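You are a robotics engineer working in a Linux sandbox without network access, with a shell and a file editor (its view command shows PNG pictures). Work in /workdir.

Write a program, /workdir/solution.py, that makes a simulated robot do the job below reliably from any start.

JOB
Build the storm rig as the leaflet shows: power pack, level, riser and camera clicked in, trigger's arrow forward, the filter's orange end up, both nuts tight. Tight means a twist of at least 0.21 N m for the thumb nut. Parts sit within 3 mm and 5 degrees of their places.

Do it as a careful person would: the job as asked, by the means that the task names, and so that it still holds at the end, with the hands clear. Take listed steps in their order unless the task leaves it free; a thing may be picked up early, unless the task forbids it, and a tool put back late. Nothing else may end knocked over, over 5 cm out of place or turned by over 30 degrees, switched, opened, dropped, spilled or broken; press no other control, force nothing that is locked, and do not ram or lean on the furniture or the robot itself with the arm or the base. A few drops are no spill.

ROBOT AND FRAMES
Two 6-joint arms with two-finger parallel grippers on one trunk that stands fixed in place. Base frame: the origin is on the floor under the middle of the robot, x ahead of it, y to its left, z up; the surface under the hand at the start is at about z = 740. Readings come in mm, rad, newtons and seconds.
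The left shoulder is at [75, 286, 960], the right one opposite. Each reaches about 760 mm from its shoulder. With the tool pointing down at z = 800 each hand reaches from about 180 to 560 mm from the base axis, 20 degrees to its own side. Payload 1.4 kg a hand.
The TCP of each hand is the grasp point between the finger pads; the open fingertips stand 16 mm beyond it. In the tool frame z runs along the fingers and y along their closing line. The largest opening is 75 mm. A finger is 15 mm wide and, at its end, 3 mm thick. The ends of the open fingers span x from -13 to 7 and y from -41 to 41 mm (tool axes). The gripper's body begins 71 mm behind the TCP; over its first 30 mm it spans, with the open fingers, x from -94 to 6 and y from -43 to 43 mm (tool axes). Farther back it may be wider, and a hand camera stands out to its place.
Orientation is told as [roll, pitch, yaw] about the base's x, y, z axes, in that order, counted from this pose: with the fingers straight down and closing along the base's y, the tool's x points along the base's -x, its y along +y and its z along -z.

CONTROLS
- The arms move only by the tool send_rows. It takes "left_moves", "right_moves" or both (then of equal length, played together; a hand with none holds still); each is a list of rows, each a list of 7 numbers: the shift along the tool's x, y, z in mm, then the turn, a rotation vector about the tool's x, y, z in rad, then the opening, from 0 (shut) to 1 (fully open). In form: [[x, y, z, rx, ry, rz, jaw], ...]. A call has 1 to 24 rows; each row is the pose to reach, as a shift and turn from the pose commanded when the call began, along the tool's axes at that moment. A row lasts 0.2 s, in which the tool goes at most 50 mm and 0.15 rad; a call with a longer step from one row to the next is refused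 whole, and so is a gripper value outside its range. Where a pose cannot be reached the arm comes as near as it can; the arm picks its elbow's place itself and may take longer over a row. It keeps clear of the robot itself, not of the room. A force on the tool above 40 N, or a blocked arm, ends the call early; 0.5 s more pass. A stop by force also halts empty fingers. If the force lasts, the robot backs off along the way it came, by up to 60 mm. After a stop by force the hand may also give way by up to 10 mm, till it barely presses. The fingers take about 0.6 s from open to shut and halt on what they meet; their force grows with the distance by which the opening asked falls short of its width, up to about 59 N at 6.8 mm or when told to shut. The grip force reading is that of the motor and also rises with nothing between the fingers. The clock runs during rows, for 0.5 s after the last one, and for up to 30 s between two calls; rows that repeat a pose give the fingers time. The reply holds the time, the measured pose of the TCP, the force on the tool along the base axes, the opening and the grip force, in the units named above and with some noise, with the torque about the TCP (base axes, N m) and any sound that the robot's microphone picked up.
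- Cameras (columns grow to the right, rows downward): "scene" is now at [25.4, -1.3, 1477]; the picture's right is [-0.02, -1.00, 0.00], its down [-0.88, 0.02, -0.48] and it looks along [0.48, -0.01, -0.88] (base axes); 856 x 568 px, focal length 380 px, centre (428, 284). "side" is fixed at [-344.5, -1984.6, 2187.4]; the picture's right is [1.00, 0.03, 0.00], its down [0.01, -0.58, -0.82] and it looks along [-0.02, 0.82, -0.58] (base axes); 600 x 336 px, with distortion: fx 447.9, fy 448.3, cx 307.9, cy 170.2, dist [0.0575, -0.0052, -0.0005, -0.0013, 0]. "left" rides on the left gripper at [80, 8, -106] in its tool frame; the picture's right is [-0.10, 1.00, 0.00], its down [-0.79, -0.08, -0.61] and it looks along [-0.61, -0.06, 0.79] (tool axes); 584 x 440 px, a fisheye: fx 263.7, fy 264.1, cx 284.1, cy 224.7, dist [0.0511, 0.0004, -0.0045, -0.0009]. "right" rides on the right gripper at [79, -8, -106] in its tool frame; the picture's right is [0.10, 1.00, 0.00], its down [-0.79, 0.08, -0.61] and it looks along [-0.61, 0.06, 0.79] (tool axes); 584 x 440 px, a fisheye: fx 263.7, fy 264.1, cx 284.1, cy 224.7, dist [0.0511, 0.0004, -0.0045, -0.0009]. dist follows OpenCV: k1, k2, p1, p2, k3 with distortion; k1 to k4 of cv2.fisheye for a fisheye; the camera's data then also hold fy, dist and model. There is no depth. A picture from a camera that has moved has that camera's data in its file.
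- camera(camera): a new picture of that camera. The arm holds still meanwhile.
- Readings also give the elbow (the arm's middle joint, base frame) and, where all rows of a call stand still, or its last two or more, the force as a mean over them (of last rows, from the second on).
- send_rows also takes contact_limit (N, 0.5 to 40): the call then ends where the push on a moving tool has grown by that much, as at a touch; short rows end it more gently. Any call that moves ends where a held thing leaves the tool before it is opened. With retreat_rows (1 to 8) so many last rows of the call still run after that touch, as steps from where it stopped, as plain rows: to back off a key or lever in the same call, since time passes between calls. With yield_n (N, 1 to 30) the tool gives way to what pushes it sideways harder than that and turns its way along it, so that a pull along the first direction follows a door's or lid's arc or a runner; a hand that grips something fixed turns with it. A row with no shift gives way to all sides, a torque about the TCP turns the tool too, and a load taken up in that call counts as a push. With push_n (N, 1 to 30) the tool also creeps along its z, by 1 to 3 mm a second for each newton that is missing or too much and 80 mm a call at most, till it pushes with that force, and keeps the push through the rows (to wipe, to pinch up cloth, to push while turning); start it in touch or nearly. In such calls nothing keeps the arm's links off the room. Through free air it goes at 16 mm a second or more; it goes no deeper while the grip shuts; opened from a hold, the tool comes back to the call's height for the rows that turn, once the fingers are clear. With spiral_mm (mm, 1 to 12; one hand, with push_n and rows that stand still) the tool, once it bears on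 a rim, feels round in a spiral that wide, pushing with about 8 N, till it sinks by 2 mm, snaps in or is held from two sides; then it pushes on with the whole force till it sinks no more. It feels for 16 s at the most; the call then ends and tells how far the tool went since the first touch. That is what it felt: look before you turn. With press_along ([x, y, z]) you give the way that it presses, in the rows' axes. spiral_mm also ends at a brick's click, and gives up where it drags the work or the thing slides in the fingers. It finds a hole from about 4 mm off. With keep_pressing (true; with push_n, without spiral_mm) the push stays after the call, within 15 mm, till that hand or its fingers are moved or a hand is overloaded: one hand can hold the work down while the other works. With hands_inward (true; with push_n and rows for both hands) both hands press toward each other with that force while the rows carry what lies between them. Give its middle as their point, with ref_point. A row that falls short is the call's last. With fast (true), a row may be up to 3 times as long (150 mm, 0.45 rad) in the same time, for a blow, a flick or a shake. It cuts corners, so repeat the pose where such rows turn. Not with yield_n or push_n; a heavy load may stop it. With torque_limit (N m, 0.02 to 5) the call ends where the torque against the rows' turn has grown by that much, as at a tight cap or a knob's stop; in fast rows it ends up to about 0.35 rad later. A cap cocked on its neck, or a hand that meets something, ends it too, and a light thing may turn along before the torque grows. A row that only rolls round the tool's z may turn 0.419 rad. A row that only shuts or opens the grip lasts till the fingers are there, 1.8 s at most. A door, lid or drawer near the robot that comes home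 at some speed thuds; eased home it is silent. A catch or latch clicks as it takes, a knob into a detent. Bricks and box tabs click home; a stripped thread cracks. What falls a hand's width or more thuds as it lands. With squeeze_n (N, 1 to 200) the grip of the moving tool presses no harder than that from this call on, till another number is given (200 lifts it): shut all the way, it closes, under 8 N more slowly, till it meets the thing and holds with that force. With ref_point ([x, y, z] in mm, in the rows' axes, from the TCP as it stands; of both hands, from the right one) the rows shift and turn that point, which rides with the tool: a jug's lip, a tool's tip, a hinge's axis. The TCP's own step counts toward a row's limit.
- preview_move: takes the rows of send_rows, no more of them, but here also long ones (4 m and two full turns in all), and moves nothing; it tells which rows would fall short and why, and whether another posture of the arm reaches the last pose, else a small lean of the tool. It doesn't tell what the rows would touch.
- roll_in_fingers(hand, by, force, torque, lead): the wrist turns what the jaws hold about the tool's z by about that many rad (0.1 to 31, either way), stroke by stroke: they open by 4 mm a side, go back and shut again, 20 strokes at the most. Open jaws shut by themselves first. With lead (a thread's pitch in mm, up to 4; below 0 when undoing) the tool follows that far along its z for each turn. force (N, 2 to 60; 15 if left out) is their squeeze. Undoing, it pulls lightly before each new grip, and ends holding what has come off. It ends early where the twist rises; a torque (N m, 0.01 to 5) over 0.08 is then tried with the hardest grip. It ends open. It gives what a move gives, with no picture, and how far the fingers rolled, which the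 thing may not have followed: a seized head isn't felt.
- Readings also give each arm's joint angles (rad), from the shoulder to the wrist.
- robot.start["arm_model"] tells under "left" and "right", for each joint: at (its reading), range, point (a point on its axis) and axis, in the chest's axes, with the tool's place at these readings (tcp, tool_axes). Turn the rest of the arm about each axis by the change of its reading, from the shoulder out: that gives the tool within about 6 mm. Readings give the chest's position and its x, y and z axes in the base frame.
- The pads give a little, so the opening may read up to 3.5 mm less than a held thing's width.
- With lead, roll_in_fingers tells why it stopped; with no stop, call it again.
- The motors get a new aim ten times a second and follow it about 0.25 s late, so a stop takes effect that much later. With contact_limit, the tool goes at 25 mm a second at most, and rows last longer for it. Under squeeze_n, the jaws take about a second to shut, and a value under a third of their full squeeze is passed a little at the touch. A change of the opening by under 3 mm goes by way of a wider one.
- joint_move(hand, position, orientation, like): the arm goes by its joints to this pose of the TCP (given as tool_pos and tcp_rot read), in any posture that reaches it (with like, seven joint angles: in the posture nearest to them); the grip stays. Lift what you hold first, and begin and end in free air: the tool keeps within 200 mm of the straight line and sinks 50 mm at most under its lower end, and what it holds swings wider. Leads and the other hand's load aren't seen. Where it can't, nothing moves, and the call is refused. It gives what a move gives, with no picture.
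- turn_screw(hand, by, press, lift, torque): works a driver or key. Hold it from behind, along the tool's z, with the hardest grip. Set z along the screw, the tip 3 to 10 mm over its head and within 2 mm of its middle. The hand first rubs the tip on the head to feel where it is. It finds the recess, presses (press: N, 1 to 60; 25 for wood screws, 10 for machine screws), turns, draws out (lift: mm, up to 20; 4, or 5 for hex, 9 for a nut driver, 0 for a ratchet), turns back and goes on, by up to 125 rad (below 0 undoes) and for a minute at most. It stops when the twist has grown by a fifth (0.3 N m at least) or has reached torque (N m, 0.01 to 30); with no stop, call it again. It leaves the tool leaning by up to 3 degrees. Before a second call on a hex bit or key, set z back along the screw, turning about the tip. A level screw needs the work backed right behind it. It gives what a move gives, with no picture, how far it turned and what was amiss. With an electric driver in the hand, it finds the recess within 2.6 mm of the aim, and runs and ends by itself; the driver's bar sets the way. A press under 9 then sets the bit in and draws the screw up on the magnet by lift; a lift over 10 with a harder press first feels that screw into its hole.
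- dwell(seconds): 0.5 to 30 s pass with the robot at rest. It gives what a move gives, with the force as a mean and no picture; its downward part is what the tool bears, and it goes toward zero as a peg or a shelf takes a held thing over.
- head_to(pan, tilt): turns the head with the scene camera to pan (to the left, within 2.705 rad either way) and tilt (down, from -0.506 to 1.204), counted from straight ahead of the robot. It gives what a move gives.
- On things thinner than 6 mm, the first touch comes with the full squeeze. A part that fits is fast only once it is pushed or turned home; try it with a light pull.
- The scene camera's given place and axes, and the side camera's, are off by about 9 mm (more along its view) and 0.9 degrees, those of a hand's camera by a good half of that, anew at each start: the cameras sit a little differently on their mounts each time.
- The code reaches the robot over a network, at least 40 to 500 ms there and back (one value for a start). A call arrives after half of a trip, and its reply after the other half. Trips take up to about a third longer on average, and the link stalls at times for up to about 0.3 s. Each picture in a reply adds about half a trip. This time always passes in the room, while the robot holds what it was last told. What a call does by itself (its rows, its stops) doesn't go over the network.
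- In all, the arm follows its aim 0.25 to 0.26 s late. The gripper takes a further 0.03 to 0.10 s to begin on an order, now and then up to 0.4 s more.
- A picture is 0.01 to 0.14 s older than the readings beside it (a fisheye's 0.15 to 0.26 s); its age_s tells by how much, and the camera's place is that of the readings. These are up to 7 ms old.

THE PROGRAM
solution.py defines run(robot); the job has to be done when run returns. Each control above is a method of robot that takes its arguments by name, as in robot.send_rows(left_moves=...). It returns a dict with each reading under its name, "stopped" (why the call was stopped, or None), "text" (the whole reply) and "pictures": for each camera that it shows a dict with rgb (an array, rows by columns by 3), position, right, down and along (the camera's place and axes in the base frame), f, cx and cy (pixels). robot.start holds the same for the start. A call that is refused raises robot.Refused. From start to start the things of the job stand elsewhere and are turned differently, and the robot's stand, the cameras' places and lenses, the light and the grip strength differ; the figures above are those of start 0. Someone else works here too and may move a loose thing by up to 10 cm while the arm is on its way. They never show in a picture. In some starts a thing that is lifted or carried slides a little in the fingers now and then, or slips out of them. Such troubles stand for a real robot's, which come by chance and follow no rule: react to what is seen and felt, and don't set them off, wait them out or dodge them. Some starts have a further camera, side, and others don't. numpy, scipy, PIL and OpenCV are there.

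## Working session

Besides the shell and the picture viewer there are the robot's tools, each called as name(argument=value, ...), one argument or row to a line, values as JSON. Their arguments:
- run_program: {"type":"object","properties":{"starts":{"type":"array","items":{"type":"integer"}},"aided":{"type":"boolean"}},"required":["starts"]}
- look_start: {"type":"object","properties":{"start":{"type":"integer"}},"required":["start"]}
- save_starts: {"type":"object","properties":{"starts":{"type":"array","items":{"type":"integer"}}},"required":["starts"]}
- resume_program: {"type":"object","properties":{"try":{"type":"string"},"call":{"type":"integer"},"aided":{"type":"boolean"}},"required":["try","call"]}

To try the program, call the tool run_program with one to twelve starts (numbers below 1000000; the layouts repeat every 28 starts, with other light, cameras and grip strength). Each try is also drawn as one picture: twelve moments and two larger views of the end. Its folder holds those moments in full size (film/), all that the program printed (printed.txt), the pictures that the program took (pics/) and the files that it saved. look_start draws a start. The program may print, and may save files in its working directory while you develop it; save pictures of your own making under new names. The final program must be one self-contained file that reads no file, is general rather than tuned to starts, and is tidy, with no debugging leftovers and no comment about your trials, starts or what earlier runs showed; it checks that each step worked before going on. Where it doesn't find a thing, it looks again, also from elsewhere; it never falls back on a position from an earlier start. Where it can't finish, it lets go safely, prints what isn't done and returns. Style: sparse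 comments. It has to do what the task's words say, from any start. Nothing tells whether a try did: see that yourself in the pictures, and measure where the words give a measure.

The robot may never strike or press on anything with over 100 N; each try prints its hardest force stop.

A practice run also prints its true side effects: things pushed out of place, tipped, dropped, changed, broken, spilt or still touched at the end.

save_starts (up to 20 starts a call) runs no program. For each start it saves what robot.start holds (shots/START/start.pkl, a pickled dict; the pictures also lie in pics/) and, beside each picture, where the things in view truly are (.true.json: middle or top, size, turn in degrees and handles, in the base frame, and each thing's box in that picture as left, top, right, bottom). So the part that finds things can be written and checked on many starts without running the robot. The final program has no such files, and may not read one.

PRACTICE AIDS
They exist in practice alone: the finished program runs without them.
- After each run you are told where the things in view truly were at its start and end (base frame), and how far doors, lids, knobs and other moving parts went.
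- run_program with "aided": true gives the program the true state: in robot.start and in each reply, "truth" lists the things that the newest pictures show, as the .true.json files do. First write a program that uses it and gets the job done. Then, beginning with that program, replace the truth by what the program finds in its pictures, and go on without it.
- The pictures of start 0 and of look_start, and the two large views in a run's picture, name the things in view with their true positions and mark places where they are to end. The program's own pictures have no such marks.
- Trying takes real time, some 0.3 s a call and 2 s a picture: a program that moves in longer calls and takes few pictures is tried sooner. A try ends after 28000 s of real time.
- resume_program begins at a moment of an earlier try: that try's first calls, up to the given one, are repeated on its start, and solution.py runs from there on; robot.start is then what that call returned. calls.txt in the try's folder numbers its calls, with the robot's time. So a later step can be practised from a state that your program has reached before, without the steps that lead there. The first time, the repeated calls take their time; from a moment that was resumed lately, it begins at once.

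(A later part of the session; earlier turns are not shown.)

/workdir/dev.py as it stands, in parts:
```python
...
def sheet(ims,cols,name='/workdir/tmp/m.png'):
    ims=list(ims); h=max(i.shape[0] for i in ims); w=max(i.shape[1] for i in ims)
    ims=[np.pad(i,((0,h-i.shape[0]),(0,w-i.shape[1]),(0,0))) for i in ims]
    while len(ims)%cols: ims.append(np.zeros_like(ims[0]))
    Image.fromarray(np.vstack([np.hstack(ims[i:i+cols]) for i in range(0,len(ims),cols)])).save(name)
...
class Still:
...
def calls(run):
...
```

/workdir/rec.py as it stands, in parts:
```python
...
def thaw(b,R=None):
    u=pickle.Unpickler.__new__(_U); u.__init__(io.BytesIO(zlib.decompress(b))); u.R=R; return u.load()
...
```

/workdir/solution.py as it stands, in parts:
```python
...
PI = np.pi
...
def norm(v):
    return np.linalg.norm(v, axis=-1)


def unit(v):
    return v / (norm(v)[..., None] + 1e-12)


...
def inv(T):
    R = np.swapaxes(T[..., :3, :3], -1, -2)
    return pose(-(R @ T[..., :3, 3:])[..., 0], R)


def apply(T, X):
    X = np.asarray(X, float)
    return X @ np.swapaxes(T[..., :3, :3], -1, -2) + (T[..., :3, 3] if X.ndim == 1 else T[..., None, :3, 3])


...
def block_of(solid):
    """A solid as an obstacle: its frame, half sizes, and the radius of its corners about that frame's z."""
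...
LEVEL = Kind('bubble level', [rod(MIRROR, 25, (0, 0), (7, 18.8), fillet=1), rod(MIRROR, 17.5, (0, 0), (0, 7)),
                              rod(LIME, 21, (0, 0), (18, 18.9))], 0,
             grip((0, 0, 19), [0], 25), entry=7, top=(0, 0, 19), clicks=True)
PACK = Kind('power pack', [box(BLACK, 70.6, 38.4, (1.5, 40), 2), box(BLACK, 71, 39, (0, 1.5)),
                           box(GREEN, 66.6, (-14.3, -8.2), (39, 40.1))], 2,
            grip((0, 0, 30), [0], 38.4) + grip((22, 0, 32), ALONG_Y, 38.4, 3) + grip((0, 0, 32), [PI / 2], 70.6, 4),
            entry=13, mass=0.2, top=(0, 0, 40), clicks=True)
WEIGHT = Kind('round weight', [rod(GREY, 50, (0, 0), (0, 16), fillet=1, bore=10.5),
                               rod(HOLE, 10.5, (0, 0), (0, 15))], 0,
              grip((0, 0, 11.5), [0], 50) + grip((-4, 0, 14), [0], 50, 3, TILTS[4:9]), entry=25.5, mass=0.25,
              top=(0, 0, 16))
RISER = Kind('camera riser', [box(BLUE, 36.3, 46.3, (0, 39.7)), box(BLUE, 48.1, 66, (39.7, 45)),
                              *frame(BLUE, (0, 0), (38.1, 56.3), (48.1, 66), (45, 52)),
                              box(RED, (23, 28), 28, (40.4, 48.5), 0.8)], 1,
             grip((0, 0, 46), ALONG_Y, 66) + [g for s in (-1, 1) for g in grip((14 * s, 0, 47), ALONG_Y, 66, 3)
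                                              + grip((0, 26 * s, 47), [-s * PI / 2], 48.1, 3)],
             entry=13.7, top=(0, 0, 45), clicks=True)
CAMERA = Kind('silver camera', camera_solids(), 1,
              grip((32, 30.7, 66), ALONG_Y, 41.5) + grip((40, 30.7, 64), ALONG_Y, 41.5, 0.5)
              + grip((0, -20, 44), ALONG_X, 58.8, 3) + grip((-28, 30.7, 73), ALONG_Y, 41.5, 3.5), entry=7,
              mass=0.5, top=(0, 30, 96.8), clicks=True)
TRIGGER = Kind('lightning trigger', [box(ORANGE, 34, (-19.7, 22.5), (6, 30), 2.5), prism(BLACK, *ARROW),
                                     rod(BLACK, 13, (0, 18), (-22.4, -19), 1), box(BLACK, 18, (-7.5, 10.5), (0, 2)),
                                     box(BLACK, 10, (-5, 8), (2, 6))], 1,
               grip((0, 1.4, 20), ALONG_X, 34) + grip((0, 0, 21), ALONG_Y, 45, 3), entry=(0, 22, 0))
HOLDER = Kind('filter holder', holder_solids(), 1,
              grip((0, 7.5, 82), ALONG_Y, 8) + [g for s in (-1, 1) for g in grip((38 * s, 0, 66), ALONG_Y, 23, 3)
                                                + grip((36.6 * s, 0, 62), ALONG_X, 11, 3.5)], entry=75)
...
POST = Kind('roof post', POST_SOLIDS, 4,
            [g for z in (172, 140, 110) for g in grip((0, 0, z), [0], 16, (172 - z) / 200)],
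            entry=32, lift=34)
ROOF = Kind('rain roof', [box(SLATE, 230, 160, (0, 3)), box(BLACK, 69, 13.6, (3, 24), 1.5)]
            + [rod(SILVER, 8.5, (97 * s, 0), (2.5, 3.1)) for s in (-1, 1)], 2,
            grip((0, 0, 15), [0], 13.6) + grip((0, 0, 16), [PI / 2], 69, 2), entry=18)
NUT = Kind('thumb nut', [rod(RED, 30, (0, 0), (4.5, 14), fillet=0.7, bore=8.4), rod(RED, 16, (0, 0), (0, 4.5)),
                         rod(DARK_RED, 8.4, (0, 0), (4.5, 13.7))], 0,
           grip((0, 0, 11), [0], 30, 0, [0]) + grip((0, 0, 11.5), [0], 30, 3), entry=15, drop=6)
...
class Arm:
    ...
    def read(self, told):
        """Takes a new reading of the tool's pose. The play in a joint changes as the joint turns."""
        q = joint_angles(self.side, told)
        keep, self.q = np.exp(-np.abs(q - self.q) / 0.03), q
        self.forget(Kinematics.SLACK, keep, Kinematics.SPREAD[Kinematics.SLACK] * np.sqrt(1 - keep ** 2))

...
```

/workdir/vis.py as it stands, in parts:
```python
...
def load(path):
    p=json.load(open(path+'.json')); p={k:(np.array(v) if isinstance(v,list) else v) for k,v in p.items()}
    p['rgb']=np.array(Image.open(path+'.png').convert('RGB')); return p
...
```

```bash
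cd /workdir && cp -r src src_026 && cat mk.py tmp/x_main.py tmp/ed.py tmp/mo.sh mkres.py && cat tmp/hs.py && sed -n 1,200p rec.py && ls tmp | head -100
```

```text
"""python mk.py [devfile] -> solution.py = src + recorder + devfile"""
import sys,glob
s=''.join(open(f).read() for f in sorted(glob.glob('src/*.py'))).rstrip()+'\n'
if len(sys.argv)>1:
    s+=open('rec.py').read()+open(sys.argv[1]).read()
open('solution.py','w').write(s)
def main(R): _run(R)
def sub(f,a,b,n=1):
    f=[x for x in __import__('glob').glob('/workdir/src/'+f+'*')][0] if len(f)==1 else f
    s=open(f).read(); assert s.count(a)>=1,(f,a); open(f,'w').write(s.replace(a,b) if n==0 else s.replace(a,b,n))
def between(f,a,b,new):
    """replace from the start of a up to (not including) b"""
    f=[x for x in __import__('glob').glob('/workdir/src/'+f+'*')][0] if len(f)==1 else f
    s=open(f).read(); i=s.index(a); j=s.index(b,i+len(a)) if b else len(s); open(f,'w').write(s[:i]+new+s[j:])
cd /workdir; a=(); b=(); i=0; for s in "$@"; do if (( i%2 )); then b+=($s); else a+=($s); fi; i=$((i+1)); done
python tmp/mock.py ${a[@]} > tmp/mo_a.txt 2>&1 & python tmp/mock.py ${b[@]} > tmp/mo_b.txt 2>&1; wait; cat tmp/mo_a.txt tmp/mo_b.txt | uniq | cut -c1-260
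"""python mkres.py RUN CALL devfile : state saved right after CALL (a mark or a picture follows) is embedded as STATE"""
import sys,glob,pickle,base64
run,call=sys.argv[1],int(sys.argv[2]); n=-1; best=None
L=pickle.load(open(glob.glob(f'runs/{run}')[-1]+'/calls.pkl','rb'))
n=L[0][2].get('offset',0)-1
for name,kw,r,t in L:
    if name!='note' and 'refused' not in r: n+=1
    if name=='note' and r[0] in('state','mark') and n==call and best is None: best=r[-1]
assert best
s=''.join(open(f).read() for f in sorted(glob.glob('src/*.py'))).rstrip()+'\n'+open('rec.py').read()
s+=f"STATE={base64.b64encode(best)!r}\ndef resumed(R):\n    R.n={call}; R.log[0][2]['offset']={call}; E=thaw(base64.b64decode(STATE),R); return E\n"
open('solution.py','w').write(s+open(sys.argv[3]).read())
exec(open('dev.py').read())
_c={}
def states(run):
    L=calls(run); state=None
    for i,(name,kw,r,t) in enumerate(L):
        if name=='note':
            if r[0]=='state': state=r[1]
        elif name=='camera':
            nxt=[l[2][0] for l in L[i+1:i+3] if l[0]=='note']
            yield state,kw['camera'],r,nxt
if __name__=='__main__':
  for run in sys.argv[1:]:
    last=None
    for state,c,r,nxt in states(run):
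        if 'held' not in nxt: continue
        E=thaw(state,Still(None)); arm={a.name:a for a in E.arms}[c]; part=arm.held
        first=last is None or last[0] is not part.kind or r['no']-last[1]>9; last=part.kind,r['no']
        if not first: continue
        v=E.view(pic(r['pictures'][c]),arm)
        match,(M,spread)=E.match(v,part),E.expected(v,part)
        slide=adjoint(inv(part.local))*SLIDE_SPREAD
        fixed=E.fit(match,M,spread*0+np.diag(np.square([.3,.3,.3,.003,.003,.003]))); a=E.fit(match,M,spread); b=E.fit(match,M,spread+slide@slide.T)
        def sh(f): return (untwist(part.local@inv(M)@f.M@inv(part.local))*np.r_[1,1,1,57,57,57])[[0,2,4]].round(1)
        print(run[-1],r['no'],short(part),'%.2f %.2f %.2f'%(fixed.merit,a.merit,b.merit),sh(a),sh(b))


import sys, pickle, time, traceback, base64, zlib, io
np.set_printoptions(precision=1,suppress=True,linewidth=200)
class Rec:
    def __init__(s,robot): s.r=robot; s.start=robot.start; s.Refused=robot.Refused; s.log=[('start',{},s.strip(robot.start),0)]; s.t0=time.process_time(); s.last=robot.start; s.n=0
    def strip(s,r): return {**r,'pictures':{k:{a:b for a,b in p.items() if a!='rgb'} for k,p in r.get('pictures',{}).items()}}
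    def __getattr__(s,name):
        def f(**kw):
            try: r=getattr(s.r,name)(**kw)
            except s.Refused as e: s.log.append((name,kw,{'refused':str(e)},time.process_time()-s.t0)); raise
            s.n+=1; s.log.append((name,kw,s.strip(r),time.process_time()-s.t0)); s.last={**s.last,**r}; return r
        return f
    def note(s,*a): s.log.append(('note',{},tuple(list(x) if isinstance(x,list) else x for x in a),time.process_time()-s.t0))
_run=run
def run(robot):
    R=Rec(robot); globals()['print']=lambda *a:R.note('PRINT',*a)
    try: main(R)
    except Exception: R.note('CRASH',traceback.format_exc()[-900:] if not isinstance(sys.exc_info()[1],Setback) else sys.exc_info()[1].args)
    finally:
        del globals()['print']; pickle.dump(R.log,open('calls.pkl','wb'))
        print('cpu %.0f calls %d'%(time.process_time()-R.t0,R.n),[str(l[2])[:200] for l in R.log if l[0]=='note' and l[2][0] not in('mark','state')][-1:])
KINDS={k.name:k for k in (PLATE,LEVEL,PACK,WEIGHT,RISER,CAMERA,TRIGGER,HOLDER,DARK_FILTER,TALL_FILTER,POST,ROOF,NUT)}
ALLK={**KINDS,**{k.name:k for k in (FILTER_STAND,POST_STAND,LEAFLET)}}
class _P(pickle.Pickler):
    def persistent_id(s,o):
        if isinstance(o,Kind): return 'K'+o.name
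        if isinstance(o,Shape): return 'S'+[n for n,k in ALLK.items() if k.shape is o][0]
        if type(o).__name__ in('Rec','Still','Mock'): return 'R'
        if isinstance(o,type) and o.__name__ in ('Builder','Belief','Arm','Frame','Thing','Kinematics','Grip','Way'): return 'C'+o.__name__
def freeze(E):
    f=io.BytesIO(); _P(f).dump(E); return zlib.compress(f.getvalue())
def thaw(b,R=None):
    u=pickle.Unpickler.__new__(_U); u.__init__(io.BytesIO(zlib.decompress(b))); u.R=R; return u.load()
class _U(pickle.Unpickler):
    def persistent_load(s,p): return s.R if p=='R' else ALLK[p[1:]] if p[0]=='K' else ALLK[p[1:]].shape if p[0]=='S' else globals()[p[1:]]
Arm.aim=np.eye(4)
def _short(t): return t.kind.name.split()[-1][:4] if isinstance(t,Thing) else 'F'
if not hasattr(Eyes,'note'):
    Eyes.note=lambda s,*a: s.robot.note(*a) if hasattr(s.robot,'note') else None
    _fit0,_track0,_look0,_find0,_pic0=Eyes.fit,Eyes.track,Eyes.look,Eyes.find,Eyes.picture
    TR=[]
    def _fit(s,m,M,S,turns=None):
        f=_fit0(s,m,M,S,turns); sh=untwist(inv(M)@f.M); s.lastfit=f'{f.merit:.2f}/{sh@np.linalg.solve(S,sh):.0f}'; return f
    def _track(s,v,t,*a,**k):
        s.lastfit=''; x=_track0(s,v,t,*a,**k)
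        if s.lastfit: TR.append({True:'',False:'!',None:'?'}[x]+_short(t)+s.lastfit)
        return x
    def _find(s,v,t,*a,**k):
        T=t.T; was=t.known; x=_find0(s,v,t,*a,**k)
        if x and was: TR.append(f'FOUND {_short(t)} {norm(T[:3,3]-t.T[:3,3]):.0f}mm {np.degrees(gap(T,t.T)[1]):.0f}deg')
        elif not was: TR.append(('+' if x else '-')+_short(t))
        return x
    def _pic(s,arm=None):
        if isinstance(s.robot,Rec): s.note('state',freeze(s))
        return _pic0(s,arm)
    def _wrap(f,tag):
        def g(s,*a):
            TR.clear(); x=f(s,*a); s.note(tag,' '.join(TR)); return x
        return g
    Eyes.fit,Eyes.track,Eyes.find,Eyes.picture=_fit,_track,_find,_pic
    Eyes.look,Eyes.survey=_wrap(Eyes.look,'look'),_wrap(Eyes.survey,'survey')
    _do0=Builder.do_step
    def _do(s,step):
        if isinstance(s.robot,Rec): s.note('mark',step,s.robot.n,freeze(s))
        return _do0(s,step)
    Builder.do_step=_do
    Skills.see_held=_wrap(Skills.see_held,'held')
def from_truth(E,truth,sd=6):
    T={}
    for t in truth: T.setdefault(t['name'],[]).append(t)
    for th in E.things:
        k=th.kind
        if k in IN_STANDS:
            ms=[t for kk,_ in IN_STANDS[k] for t in T.get(kk.name,[])]
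            if ms: th.reset(None,standing(*np.mean([m['centre'][:2] for m in ms],0),-PI/2),on_table(sd,.05)); th.known=True
        elif th.parent is None and T.get(k.name):
            t=T[k.name].pop(); th.reset(None,standing(*t['centre'][:2],np.radians(t['yaw']))@pose(-k.shape.middle*(1,1,0)),on_table(sd,.05)); th.known=True
a.py
a.txt
b.py
b.txt
c.py
cam.pkl
cam.py
col.py
col0.pkl
col1.pkl
colshow.py
d.py
e.py
e1.py
ed.py
f.py
fail1.pkl
fail12.pkl
fail19.pkl
fail22.pkl
fail23.pkl
fail27.pkl
fail7.pkl
finger.pkl
finger.py
follow.py
fr.pkl
fr.py
fr2.py
fr3.py
fr4.py
fr5.py
g.py
h.py
hs.py
i.py
kin1.pkl
kin1.py
kin2.py
kin3.py
m.png
m1.png
m2.png
m3.png
m4.png
mo.sh
mo_a.txt
mo_all.txt
mo_b.txt
mock.py
o1.txt
o2.txt
park.py
plan.py
plate.py
relog.py
riser.py
selfc.py
small.py
src_bak1
stands.py
surv.py
t.py
top.py
tr.py
trk.py
v.py
w.py
world0.pkl
world1.pkl
world10.pkl
world11.pkl
world12.pkl
world13.pkl
world14.pkl
world15.pkl
world16.pkl
world17.pkl
world18.pkl
world19.pkl
world2.pkl
world20.pkl
world21.pkl
world22.pkl
world23.pkl
world24.pkl
world25.pkl
world26.pkl
world27.pkl
world3.pkl
world4.pkl
world5.pkl
world6.pkl
world7.pkl
world8.pkl
world9.pkl
x1.py
x_click.py
x_click2.py
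x_collect.py
```

```bash
cd /workdir && python mk.py >/dev/null; cat > tmp/rests.py <<'EOF'
exec(open('solution.py').read())
from scipy.spatial import ConvexHull
def corners(s):
    if 'corners' in s: return s['corners']
    T,h,r=block_of(s); a=np.linspace(0,2*PI,48,endpoint=False)
    return apply(T,np.array([(r*np.cos(t),r*np.sin(t),z) for t in a for z in (-h[2],h[2])]))
for kind in (LEVEL,PACK,WEIGHT,RISER,CAMERA,TRIGGER,HOLDER,POST,ROOF,NUT):
    s=kind.shape
    P=np.vstack([corners(x) for x in s.solids]); H=ConvexHull(P); E=H.equations
    vol=s.halves.prod(1)*np.where(s.radii>0,PI/4,1); c=vol@inv(s.to_blocks)[:,:3,3]/vol.sum()
    tri=P[H.simplices]; area=norm(np.cross(tri[:,1]-tri[:,0],tri[:,2]-tri[:,0]))/2
    h=-(E[:,:3]@c+E[:,3]); feet=c+h[:,None]*E[:,:3]; out=(feet@E[:,:3].T+E[:,3]).max(1)
    # basin: steepest descent of support height from random directions
    D=unit(np.random.default_rng(0).normal(size=(1500,3))); V=P[H.vertices]-c
    rng=np.random.default_rng(1)
    for it in range(500):
        C=unit(D[:,None]+rng.normal(size=(1,12,3))*0.02*(1 if it<400 else .1)); C=np.concatenate([D[:,None],C],1)
        D=C[np.arange(len(D)),(C@V.T).max(2).argmin(1)]
    print(kind.name,'com',c.round(1))
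    groups=[]
    for d in D:
        for g in groups:
            if (kind.twins[:,:3,:3]@d@g[0]).max()>0.985: g[1]+=1;break
        else: groups.append([d,1])
    for d,n in sorted(groups,key=lambda g:-g[1]):
        if n>7:
            if kind.round: d=np.array([np.hypot(*d[:2]),0,d[2]])
            print('   ',d.round(2),'%.0f%%'%(n/15),'h %.1f'%(V@d).max())
EOF
python tmp/rests.py
```

```text
bubble level com [ 0.   0.  11.1]
    [ 1.  0. -0.] 41% h 12.5
    [ 0.88  0.   -0.47] 25% h 13.0
    [0. 0. 1.] 24% h 7.8
    [ 0.  0. -1.] 10% h 11.1
power pack com [ 0.  -0.  20.1]
    [-0.   -1.    0.01] 43% h 19.3
    [ 0. -0. -1.] 21% h 20.1
    [0. 0. 1.] 20% h 20.0
    [-1.    0.    0.01] 16% h 35.4
round weight com [0. 0. 8.]
    [0. 0. 1.] 36% h 8.0
    [ 0.  0. -1.] 35% h 8.0
    [ 1.  0. -0.] 30% h 25.0
camera riser com [ 0.3  0.  26.5]
    [-0.99 -0.   -0.15] 24% h 22.2
    [ 0.97 -0.   -0.24] 21% h 23.6
    [0. 0. 1.] 18% h 25.5
    [-0.    0.97 -0.24] 14% h 28.9
    [ 0.  0. -1.] 12% h 26.5
    [-0.   -0.97 -0.24] 12% h 28.9
silver camera com [-1.9 14.3 43.4]
    [-0.  1. -0.] 23% h 37.6
    [ 0.  0. -1.] 23% h 43.4
    [ 0.   -0.24  0.97] 17% h 49.8
    [ 0.92 -0.39 -0.  ] 8% h 60.0
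    [-1. -0.  0.] 7% h 59.6
    [-0.87 -0.49 -0.  ] 6% h 61.4
    [-0. -1.  0.] 6% h 66.3
    [-0.32 -0.14  0.94] 5% h 52.1
    [ 1. -0.  0.] 4% h 63.4
    [-0.86 -0.37  0.36] 1% h 65.1
lightning trigger com [ 0.   1.1 17.5]
    [0. 0. 1.] 23% h 12.5
    [-0.  0. -1.] 19% h 17.5
    [1. 0. 0.] 16% h 17.0
    [-1. -0. -0.] 15% h 17.0
    [-0.  1. -0.] 10% h 21.4
    [ 0. -1.  0.] 6% h 23.5
    [-0.6  0.  -0.8] 5% h 19.4
    [ 0.6 -0.  -0.8] 3% h 19.4
    [-0.   -0.9   0.44] 1% h 24.2
    [ 0.   -0.9  -0.44] 1% h 23.7
filter holder com [ 0.   0.3 41.1]
    [-0.  1. -0.] 39% h 11.2
    [ 0. -1.  0.] 38% h 11.7
    [-1. -0.  0.] 7% h 42.0
    [ 0.   -0.07  1.  ] 6% h 41.6
    [ 1. -0. -0.] 5% h 42.0
    [ 0.  0. -1.] 5% h 41.1
roof post com [ 0.   0.  94.9]
    [ 0. -1.  0.] 100% h 8.0
rain roof com [0.  0.  3.3]
    [-0.  0. -1.] 52% h 3.3
    [0. 0. 1.] 48% h 20.7
thumb nut com [0.  0.  8.5]
    [ 0.  0. -1.] 38% h 8.5
    [0. 0. 1.] 34% h 5.5
    [ 1.  0. -0.] 28% h 15.0
```

```bash
cd /workdir && cat show.py dev.py && for s in 2 3 8; do echo "== $s"; python - <<EOF
import pickle,glob,numpy as np
np.set_printoptions(precision=1,suppress=True)
L=pickle.load(open(glob.glob('runs/026_start$s')[0]+'/calls.pkl','rb'))
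line=''
for n,kw,r,t in L:
    if n=='note' and r[0] in('step','aimed','lowered','spiral','seen','left','pressed home','PRINT'):
        if r[0] in('step','aimed') and 'aimed' in line: print(line); line=''
        line+=' '+(r[0][:4]+'ed' if False else r[0])+' '+' '.join(str(x) for x in r[1:])
print(line)
EOF
done
```

```text
"""python show.py RUNGLOB [level] [from call] [to call]: 0 notes, 1 + looks, 2 + contact calls, 3 all"""
import sys,glob,pickle,numpy as np,re
np.set_printoptions(precision=1,suppress=True,linewidth=200)
lv=int(sys.argv[2]) if len(sys.argv)>2 else 0; a=int(sys.argv[3]) if len(sys.argv)>3 else 0; b=int(sys.argv[4]) if len(sys.argv)>4 else 1e9
def fm(x): return f'{x:.1f}' if isinstance(x,float) else re.sub(r' +',' ',str(x)).replace('[ ','[')
for d in sorted(glob.glob('/workdir/runs/'+sys.argv[1])):
    print('==',d.split('/')[-1]); L=pickle.load(open(d+'/calls.pkl','rb')); n=L[0][2].get('offset',0)-1
    for name,kw,r,t in L:
        if name!='note' and 'refused' not in r: n+=1
        if not a<=n<=b: continue
        if name=='note':
            if r[0] in('state','mark') or r[0] in('look','survey','held') and lv<1: continue
            print(n,*map(fm,r))
        elif 'refused' in r: print(n,'REFUSED',r['refused'][:200])
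        elif name not in('camera','start'):
            opt={k:v for k,v in kw.items() if not k.endswith('_moves') and k!='press_along'}; h='left' if 'left_moves' in kw or kw.get('hand')=='left' else 'right'
            extra=[l for l in r['text'].split('\n') if not re.match(r'(left|right)[_ ]|clock|chest|head pan',l)]
            if lv>=3 or lv>=2 and opt or r['stopped'] and lv>=1 or 'heard' in r:
                print(n,h[0],len(kw.get(h+'_moves',[])),opt or '',fm(np.array(r[h+'_tool_pos'])),'F',fm(np.array(r[h+'_wrist_force']).round()),'w',r[h+'_grip_width'],' '.join(extra)[:260])
import os
os.environ['OMP_NUM_THREADS']=os.environ['OPENBLAS_NUM_THREADS']='1'
import sys,glob,pickle,json,time
from PIL import Image
for _f in sorted(glob.glob('/workdir/src/*.py')): exec(compile(open(_f).read(),_f,'exec'))
cv2.setNumThreads(1)
np.set_printoptions(precision=2,suppress=True,linewidth=200)
def logs(pat):
    out=[]
    for f in sorted(glob.glob(f'/workdir/runs/{pat}/log.pkl')):
        for tag,c,r in pickle.load(open(f,'rb')): out.append((f.split('/')[-2],tag,c,r))
    return out
def sheet(ims,cols,name='/workdir/tmp/m.png'):
    ims=list(ims); h=max(i.shape[0] for i in ims); w=max(i.shape[1] for i in ims)
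    ims=[np.pad(i,((0,h-i.shape[0]),(0,w-i.shape[1]),(0,0))) for i in ims]
    while len(ims)%cols: ims.append(np.zeros_like(ims[0]))
    Image.fromarray(np.vstack([np.hstack(ims[i:i+cols]) for i in range(0,len(ims),cols)])).save(name)
PAL=[(255,0,255),(0,255,255),(0,255,0),(255,0,0)]
def zoom(view,c,span,n=500,draw=(),gamma=.7,label=None):
    """virtual camera on point c (camera frame); draw = list of uv arrays"""
    a=unit(c); D=np.linalg.norm(c); u=unit(-EX+a[0]*a) if view.fisheye is not None else unit(EX-a[0]*a); v=np.cross(a,u); s=(np.arange(n)-n/2)*span/n
    uv=view.project(c+s[None,:,None]*u+s[:,None,None]*v).astype(np.float32)
    im=cv2.remap(view.raw,uv,None,cv2.INTER_CUBIC); im=(255*np.clip(im/255,0,1)**gamma).astype(np.uint8)
    for k,pts in enumerate(draw):
        if not len(pts): continue
        d=view.rays(pts); d=d*(D/(d@a))[:,None]; xy=np.c_[d@u,d@v]*n/span+n/2
        for x,y in xy:
            if 0<=x<n and 0<=y<n: cv2.circle(im,(int(x*16),int(y*16)),14,PAL[k%4],-1,cv2.LINE_AA,4)
    if label is not None: cv2.putText(im,str(label),(3,16),0,.55,(255,0,0),2)
    return im
def overlay(E,view,k=1.,label=None,crop=None):
    im=cv2.resize(np.clip(view.rgb*170,0,255).astype(np.uint8),None,fx=k,fy=k,interpolation=cv2.INTER_CUBIC)
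    for t in E.present():
        m=Match(view,[(t.shape,np.eye(4))],E.scene(view,[t])); M=inv(view.camera.T)@t.T
        e=m.edges(M,m.nearby(M),int(np.clip(m.size(M)*2.5*k,15,250)))
        for x,y in (e.uv+.5)*k-.5: cv2.circle(im,(int(x*16),int(y*16)),9,PAL[0],-1,cv2.LINE_AA,4)
    if crop: im=np.ascontiguousarray(im[int(crop[1]*k):int(crop[3]*k),int(crop[0]*k):int(crop[2]*k)])
    if label is not None: cv2.putText(im,str(label),(3,16),0,.55,(255,0,0),2)
    return im
def truth_of(s):
    T={}
    for f in sorted(glob.glob(f'/workdir/shots/{s%28}/pics/*.true.json')):
        for t in json.load(open(f))['things']: T[(t['name'],tuple(t['centre']))]=t
    return list(T.values())
def errors(E,truth):
    out={}
    for i,t in enumerate(E.things):
        ts=[u for u in truth if u['name']==t.kind.name]
        if t not in E.present(): out[t]=None; continue
        if not ts: continue
        c=apply(t.T,t.shape.middle); u=min(ts,key=lambda u:norm(np.array(u['centre'])-c))
        out[t]=np.r_[c-u['centre'],0 if t.kind.round else np.degrees(wrap(yaw_of(t.T)-np.radians(u['yaw']),t.kind.period))]
    return out
def short(t): return t.kind.name.split()[-1][:4]
class Still:
    def __init__(s,start): s.start=start
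def calls(run):
    d=glob.glob(f'/workdir/runs/{run}')[-1]; L=pickle.load(open(d+'/calls.pkl','rb')); n=L[0][2].get('offset',0)
    F={c:sorted(glob.glob(f'{d}/pics/*_{c}.png'),key=lambda f:int(f.split('/')[-1].split('_')[0])) for c in ('left','right','scene','side')}
    for name,kw,r,t in L:
        if name=='note': continue
        r['no']=n
        for c,p in r.get('pictures',{}).items(): p['file']=F[c].pop(0) if F.get(c) else None
        n+=1
    return L
def pic(p): return {**p,'rgb':np.array(Image.open(p['file']).convert('RGB'))}
exec(open('/workdir/rec.py').read()); np.set_printoptions(precision=2)
def start_of(L): return {**L[0][2],'pictures':{k:pic(p) for k,p in L[0][2]['pictures'].items()}}
def shots_of(E,L):
    for name,kw,r,t in L[1:]:
        if name=='note' or 'refused' in r: continue
        if 'left_tool_pos' in r: E.take(r)
        for c,p in r['pictures'].items():
            yield {a.name:a for a in E.arms}.get(c),pic(p),r
RUNS14=[f'014_start{s}' for s in (30,31,32,34,35,36,45,47,50,52,54,55)]
def moment(run,n):
    """state just before picture call n, the view, and the arm"""
    L=calls(run); k=-1; state=None
    for name,kw,r,t in L:
        if name=='note':
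            if r[0]=='state': state=r[1]
        elif 'refused' not in r and r['no']==n:
            E=thaw(state,Still(None)); c=kw['camera']; arm={a.name:a for a in E.arms}.get(c); p=pic(r['pictures'][c])
            E.picture=lambda a=None:E.view(p,arm); return E,arm,r
def closeup(E,v,t,span=None,n=400,label=None,things=None):
    M=inv(v.camera.T)@t.T; d=[]
    for u in things or [t]:
        m=Match(v,[(u.shape,np.eye(4))],E.scene(v,[u])); N=inv(v.camera.T)@u.T; d.append(m.edges(N,m.nearby(N),300).uv)
    return zoom(v,apply(M,t.shape.middle),span or 2.6*t.shape.reach,n,d,label=label)
def kind(E,k): return [t for t in E.things if t.kind is k]
== 2
 step 0 bubble level right 0.0 1.0 False aimed [-0.3 -0.6  8.9] lowered [-0.2  0.9  0.9] seen [-0.1  0.8 -2. ] left [-0.1  0.3 -0.2] ['snap']
 step 1 power pack left 50.0 5.2 False aimed [ 1.4 -1.  16.4] lowered [ 0.6 -0.   0.7] seen [ 1.5  0.4 -0.3] left [ 0.3  0.1 -0.6] ['snap']
 step 2 round weight left 20.0 2.4 False aimed [ 0.4  1.3 29.1] lowered [ 0.1  1.3 -0.3] seen [-0.3  1.6 -1.8] left [ 0.1  0.1 -0.9] []
 step 3 round weight left 44.0 6.2 False aimed [ 1.2  0.7 31.4] lowered [ 0.4 -0.7 17.2] seen [ 1.9  0.9 -0.7] left [ 0.3  0.1 -0.2] []
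 step 4 camera riser right 0.0 1.0 False PRINT Setback: the camera riser does not stand as expected. step 4 camera riser right 10.0 2.5 False aimed [-0.1 -0.6 16.6] lowered [-0.6  0.7  1. ] seen [-0.6  0.   0. ] left [0.1 0.  0.5] ['snap']
 step 5 silver camera right 20.0 1.2 False aimed [ 0.3 -0.3  9.7] lowered [ 0.1 -0.4  1.1] seen [-0.5 -0.9  0. ] left [-0.2 -0.2  0.1] ['snap']
 step 6 lightning trigger right 20.0 2.3 False aimed [ 0.6 25.6  0.7] lowered [-0.7  0.  -0.6] seen [-0.1 -1.3  0.3] left [-0.2  0.2 -0.4] []
 step 7 filter holder right 0.0 1.3 False aimed [-0.5  1.5 78. ] lowered [-0.3 -0.8 -0.5] seen [-0.3 -0.1 -0.8] left [-0.1  0.  -0.3] []
 step 8 square dark filter right 0.0 1.5 False aimed [ 0.3  0.8 82. ] lowered [ 0.2 -0.9 21.8] seen [ 0.7 -0.6 21.5] left [-0.   0.3  0.1] []
 step 9 tall graduated filter right 10.0 1.4 False aimed [-0.7 -0.2 82.9] lowered [ 0.5  0.6 -0.9] seen [ 0.7  0.1 -1.6] left [ 0.  -0.2 -0. ] []
 step 10 roof post left 60.0 6.8 False aimed [ 1.4 -0.6 36.7] lowered [ 1.3  0.8 -1. ] seen [13.3 -1.5 -5.4] left [0. 0. 0.] []
 step 11 roof post left 20.0 0.3 False aimed [-0.4 -0.8 33.5] lowered [-1.1  1.8  1.6] seen [-1.3  0.3  1.3] left [-0.2  0.2 -0.9] []
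 step 12 rain roof left 38.0 0.9 False aimed [-0.3 -1.3 19.9] lowered [-2.8 -1.1 12.8] seen [ 4.  -0.6 -1.2] left [0.  0.1 0.1] []
 step 13 thumb nut right 0.0 1.3 False aimed [-0.8  0.6 17. ] lowered [-0.9 -2.1 14.7] spiral [-0.7 -2.8  6. ] seen [-1.1 -1.2  7.2] left [-0.2 -0.2  7.8] []
 step 14 thumb nut right 0.0 3.3 False aimed [-0.7  1.6 16.8] lowered [-1.   0.1  7.5] seen [-1.   0.8  7.1] left [-0.5  0.1  7.2] [] PRINT The storm rig is built.
== 3
 step 0 bubble level right 0.0 1.6 False aimed [0.1 0.1 8.6] lowered [0.3 0.6 0.5] seen [-0.1  0.9 -2. ] left [-0.1  0.2 -0.1] ['snap']
 step 1 power pack right 20.0 8.7 True step 1 power pack right 10.0 0.5 False aimed [-0.9 -0.9 16.2] lowered [-1.7  0.5  6.3] seen [-2.1 -0.2 -1.7] left [-0.3  0.1 -0.6] ['snap']
 step 2 round weight left 0.0 1.8 False aimed [-0.1 -0.4 26.8] lowered [-0.1 -0.1  0.5] seen [ 0.2  0.  -1.5] left [-0.5  0.1 -0.3] [] PRINT Setback: the left arm fell short of its way. PRINT Setback: the left arm fell short of its way.
 step 3 round weight left 49.0 13.7 True step 3 round weight right 0.0 1.7 False aimed [-0.4 -0.9 26.7] lowered [ 0.9 -0.1 -1. ] seen [-0.3  0.2 -1.5] left [-0.1 -0.2  0. ] []
 step 4 camera riser right 0.0 0.9 False aimed [-0.  -0.4 15.6] lowered [-0.   0.5  1.4] seen [-0.3  0.   0.2] left [-0.1 -0.   0.4] ['snap']
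 step 5 silver camera right 10.0 1.0 False aimed [-0.  -0.2  9.2] lowered [-1.8 -0.8  1.2] seen [-0.8 -0.5  0.7] left [-0.  -0.1  0.4] ['snap']
 step 6 lightning trigger right 33.0 12.8 True step 6 lightning trigger right 20.0 0.3 False aimed [ 1.4 24.1 -0.4] lowered [-0.1  0.5 -0.7] seen [ 0.1 -0.8 -0.1] left [-0.1  0.2 -0.3] []
 step 7 filter holder right 10.0 1.5 False PRINT Setback: the filter holder slipped out of the fingers. step 7 filter holder right 20.0 3.1 False aimed [ 0.3 -0.9 76.7] lowered [0.8 0.7 0.1] seen [0.8 0.1 0.1] left [0.4 0.1 0.6] []
 step 8 square dark filter right 20.0 1.7 False aimed [ 0.6 -1.  81.8] lowered [-0.1 -0.6 21.1] seen [-0.2 -0.7 21.3] left [ 0.   0.  -0.1] []
 step 9 tall graduated filter right 30.0 1.5 False aimed [-0.2  0.6 82.3] lowered [ 0.  -0.2 -0.8] seen [-0.8  0.2 -1.1] left [0.  0.2 0.3] []
 step 10 roof post left 30.0 0.5 False aimed [-0.5 -0.7 35.5] lowered [ 1.5  1.1 30.3] spiral [ 7.3  3.4 -3. ] seen [8.3 0.5 0.9] left [0.1 0.  0.9] []
 step 11 roof post left 20.0 0.2 False aimed [ 1.4 -0.3 36.2] lowered [ 0.9 -1.4 35.2] spiral [ 1.   0.9 33.9] seen [ 5.   0.9 35.8] PRINT Setback: the roof post did not go home.
 aimed [-1.   0.4 35.6] lowered [-2.4 -0.8  4.4] seen [-2.3  0.   4.4] PRINT Setback: the roof post did not go home.
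 aimed [-0.  -0.8 29.7] lowered [-0.3  0.5 28.1] spiral [ 0.6 -2.2 26.3] seen [ 0.2 -4.7 27.7] PRINT Setback: the roof post did not go home.
 aimed [-0.9 -3.8 30.5] lowered [ 0.7  0.3 23.9] spiral [ 2.3 -0.6  0.8] seen [-0.1 -4.2  3.2] left [-0.1  0.   0.8] []
 step 11 roof post left 30.0 5.0 False aimed [-0.9  0.3 33.8] lowered [-1.  -0.7  1.6] seen [1.8 0.2 1.7] left [-0.2 -0.  -2.4] []
 step 12 rain roof left 20.0 0.2 False aimed [ 0.1 -0.8 20.7] lowered [ 0.2 -0.6  0.5] seen [ 0.7 -0.7 -1.1] left [-0.   0.2  0.3] []
 step 13 thumb nut left 0.0 0.6 False PRINT Setback: the thumb nut does not stand as expected. step 13 thumb nut left 0.0 3.6 False aimed [ 0.6 -0.1 17.4] lowered [-0.8 -0.5  7.1] seen [-0.9 -0.2  7.6] left [-0.3  0.2  8. ] []
 step 14 thumb nut right 0.0 1.3 False aimed [ 0.2  0.1 17.3] lowered [ 0.  -0.1  7.1] seen [-0.8 -0.3  7.4] left [-0.1 -0.6  8. ] [] PRINT The storm rig is built.
== 8
 step 0 bubble level right 12.0 1.3 False aimed [-0.8  0.8  9.9] lowered [ 0.6 -1.4  5.5] spiral [-0.  -1.5  3.8] seen [ 3.  -1.5  4. ] PRINT Setback: the bubble level did not go home.
 aimed [ 0.6 -0.5  9.1] lowered [-1.1  0.4  4. ] spiral [-0.6  0.  -1. ] seen [-0.1  0.1 -1.9] left [-0.2 -0.3  0.4] [] pressed home [-0.2 -0.4 -0.4] ['snap']
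 step 1 power pack right 41.0 14.4 True step 1 power pack right 0.0 0.3 False aimed [ 1.3 -1.  13.4] lowered [-1.   0.6  0.9] seen [-0.2 -0.  -0.3] left [-0.2  0.  -0.6] ['snap']
 step 2 round weight left 0.0 1.7 False aimed [-0.1 -0.4 25.9] lowered [ 0.3  0.9 -1.2] seen [ 0.2  0.7 -1.4] left [-0.3  0.2  0. ] []
 step 3 round weight right 20.0 2.3 False aimed [ 0.2  1.2 27.9] lowered [-1.   0.7 22.4] spiral [ 0.9 -0.4 -2. ] seen [ 1.   0.9 -2.1] left [-0.   0.2 -0.7] []
 step 4 camera riser right 10.0 1.1 True step 4 camera riser right 0.0 0.9 False aimed [-0.1 -0.7 15.5] lowered [-0.2  0.4  0.9] seen [-0.1  0.   0.2] left [-0.1 -0.2  0.4] ['snap']
 step 5 silver camera right 0.0 1.0 True step 5 silver camera right 0.0 1.0 False aimed [ 0.8 -0.6  9.8] lowered [ 0.4 -0.2  4.1] spiral [-1.9 -0.9 -1.3] seen [-0.8 -1.2 -1. ] left [-0.  -0.1  0.5] ['snap']
 step 6 lightning trigger right 10.0 0.2 False aimed [-1.4 25.2  0.3] lowered [ 0.1 -0.6 -0.7] seen [ 0.4 -0.7 -0.4] left [ 0.1 -0.3 -0.3] []
 step 7 filter holder right 0.0 2.8 False aimed [ 0.1  0.3 78.1] lowered [-0.2  1.   0.5] seen [0.8 0.7 0.1] left [0.3 0.2 0.8] []
 step 8 square dark filter right 10.0 1.5 False aimed [-0.1  0.1 82.5] lowered [-0.4  0.2 21.4] seen [ 0.4 -0.5 21.6] left [-0.  -0.3  0.2] []
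 step 9 tall graduated filter right 10.0 1.1 False aimed [ 0.2  0.4 82. ] lowered [-0.6 -0.4 -0.5] seen [ 0.4 -0.7 -1.1] left [ 0.  -0.   0.1] []
 step 10 roof post left 30.0 0.6 False aimed [ 0.8 -1.  34.3] lowered [ 0.2  0.3 30.6] spiral [ 3.6  2.6 -2.2] seen [7.1 0.1 0.4] left [0.1 0.  0.9] []
 step 11 roof post left 10.0 0.2 False PRINT Setback: the roof post slipped out of the fingers.
```

```bash
cd /workdir && python - <<'EOF'
exec(open('dev.py').read())
import glob
ims=[]
for s in range(28):
    f=glob.glob(f'shots/{s}/pics/*side.png')
    if f: ims.append(np.array(Image.open(f[0]).convert('RGB').crop((180,40,560,300)).resize((760,520),Image.BICUBIC)))
print(len(ims))
sheet(ims[:4],2)
for s in range(28):
    try:
        E=thaw(open(f'tmp/world{s}.pkl','rb').read(),Still(None)); print(s,E.table.ravel())
    except Exception as e: print(s,e); break
EOF
```

```text
28
0 [ 200. -696.  984.  536.]
1 [ 200. -704.  912.  440.]
2 [ 248. -888.  944.  496.]
3 [  248. -1000.   936.   384.]
4 [ 200. -544. 1040.  464.]
5 [  200. -1000.   888.   344.]
6 [ 248. -600.  936.  720.]
7 [ 296. -696.  984.  488.]
8 [ 144. -656.  840.  536.]
9 [ 200. -600.  936.  264.]
10 [ 248. -752.  936.  440.]
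11 [ 200. -632.  888.  488.]
12 [  200. -1000.   888.   448.]
13 [ 248. -704.  944.  488.]
14 [ 248. -768.  936.  440.]
15 [ 248. -848.  944.  496.]
16 [ 192. -704.  848.  408.]
17 [ 296. -792.  992.  440.]
18 [ 200. -816.  976.  440.]
19 [ 192. -896.  840.  296.]
20 [ 200. -672.  896.  688.]
21 [  192. -1000.   840.   440.]
22 [ 200. -848.  888.  344.]
23 [ 200. -704.  888.  488.]
24 [ 248. -648.  944.  536.]
25 [ 184. -912.  848.  496.]
26 [  296. -1000.  1000.   448.]
27 [ 296. -984.  992.  440.]
```

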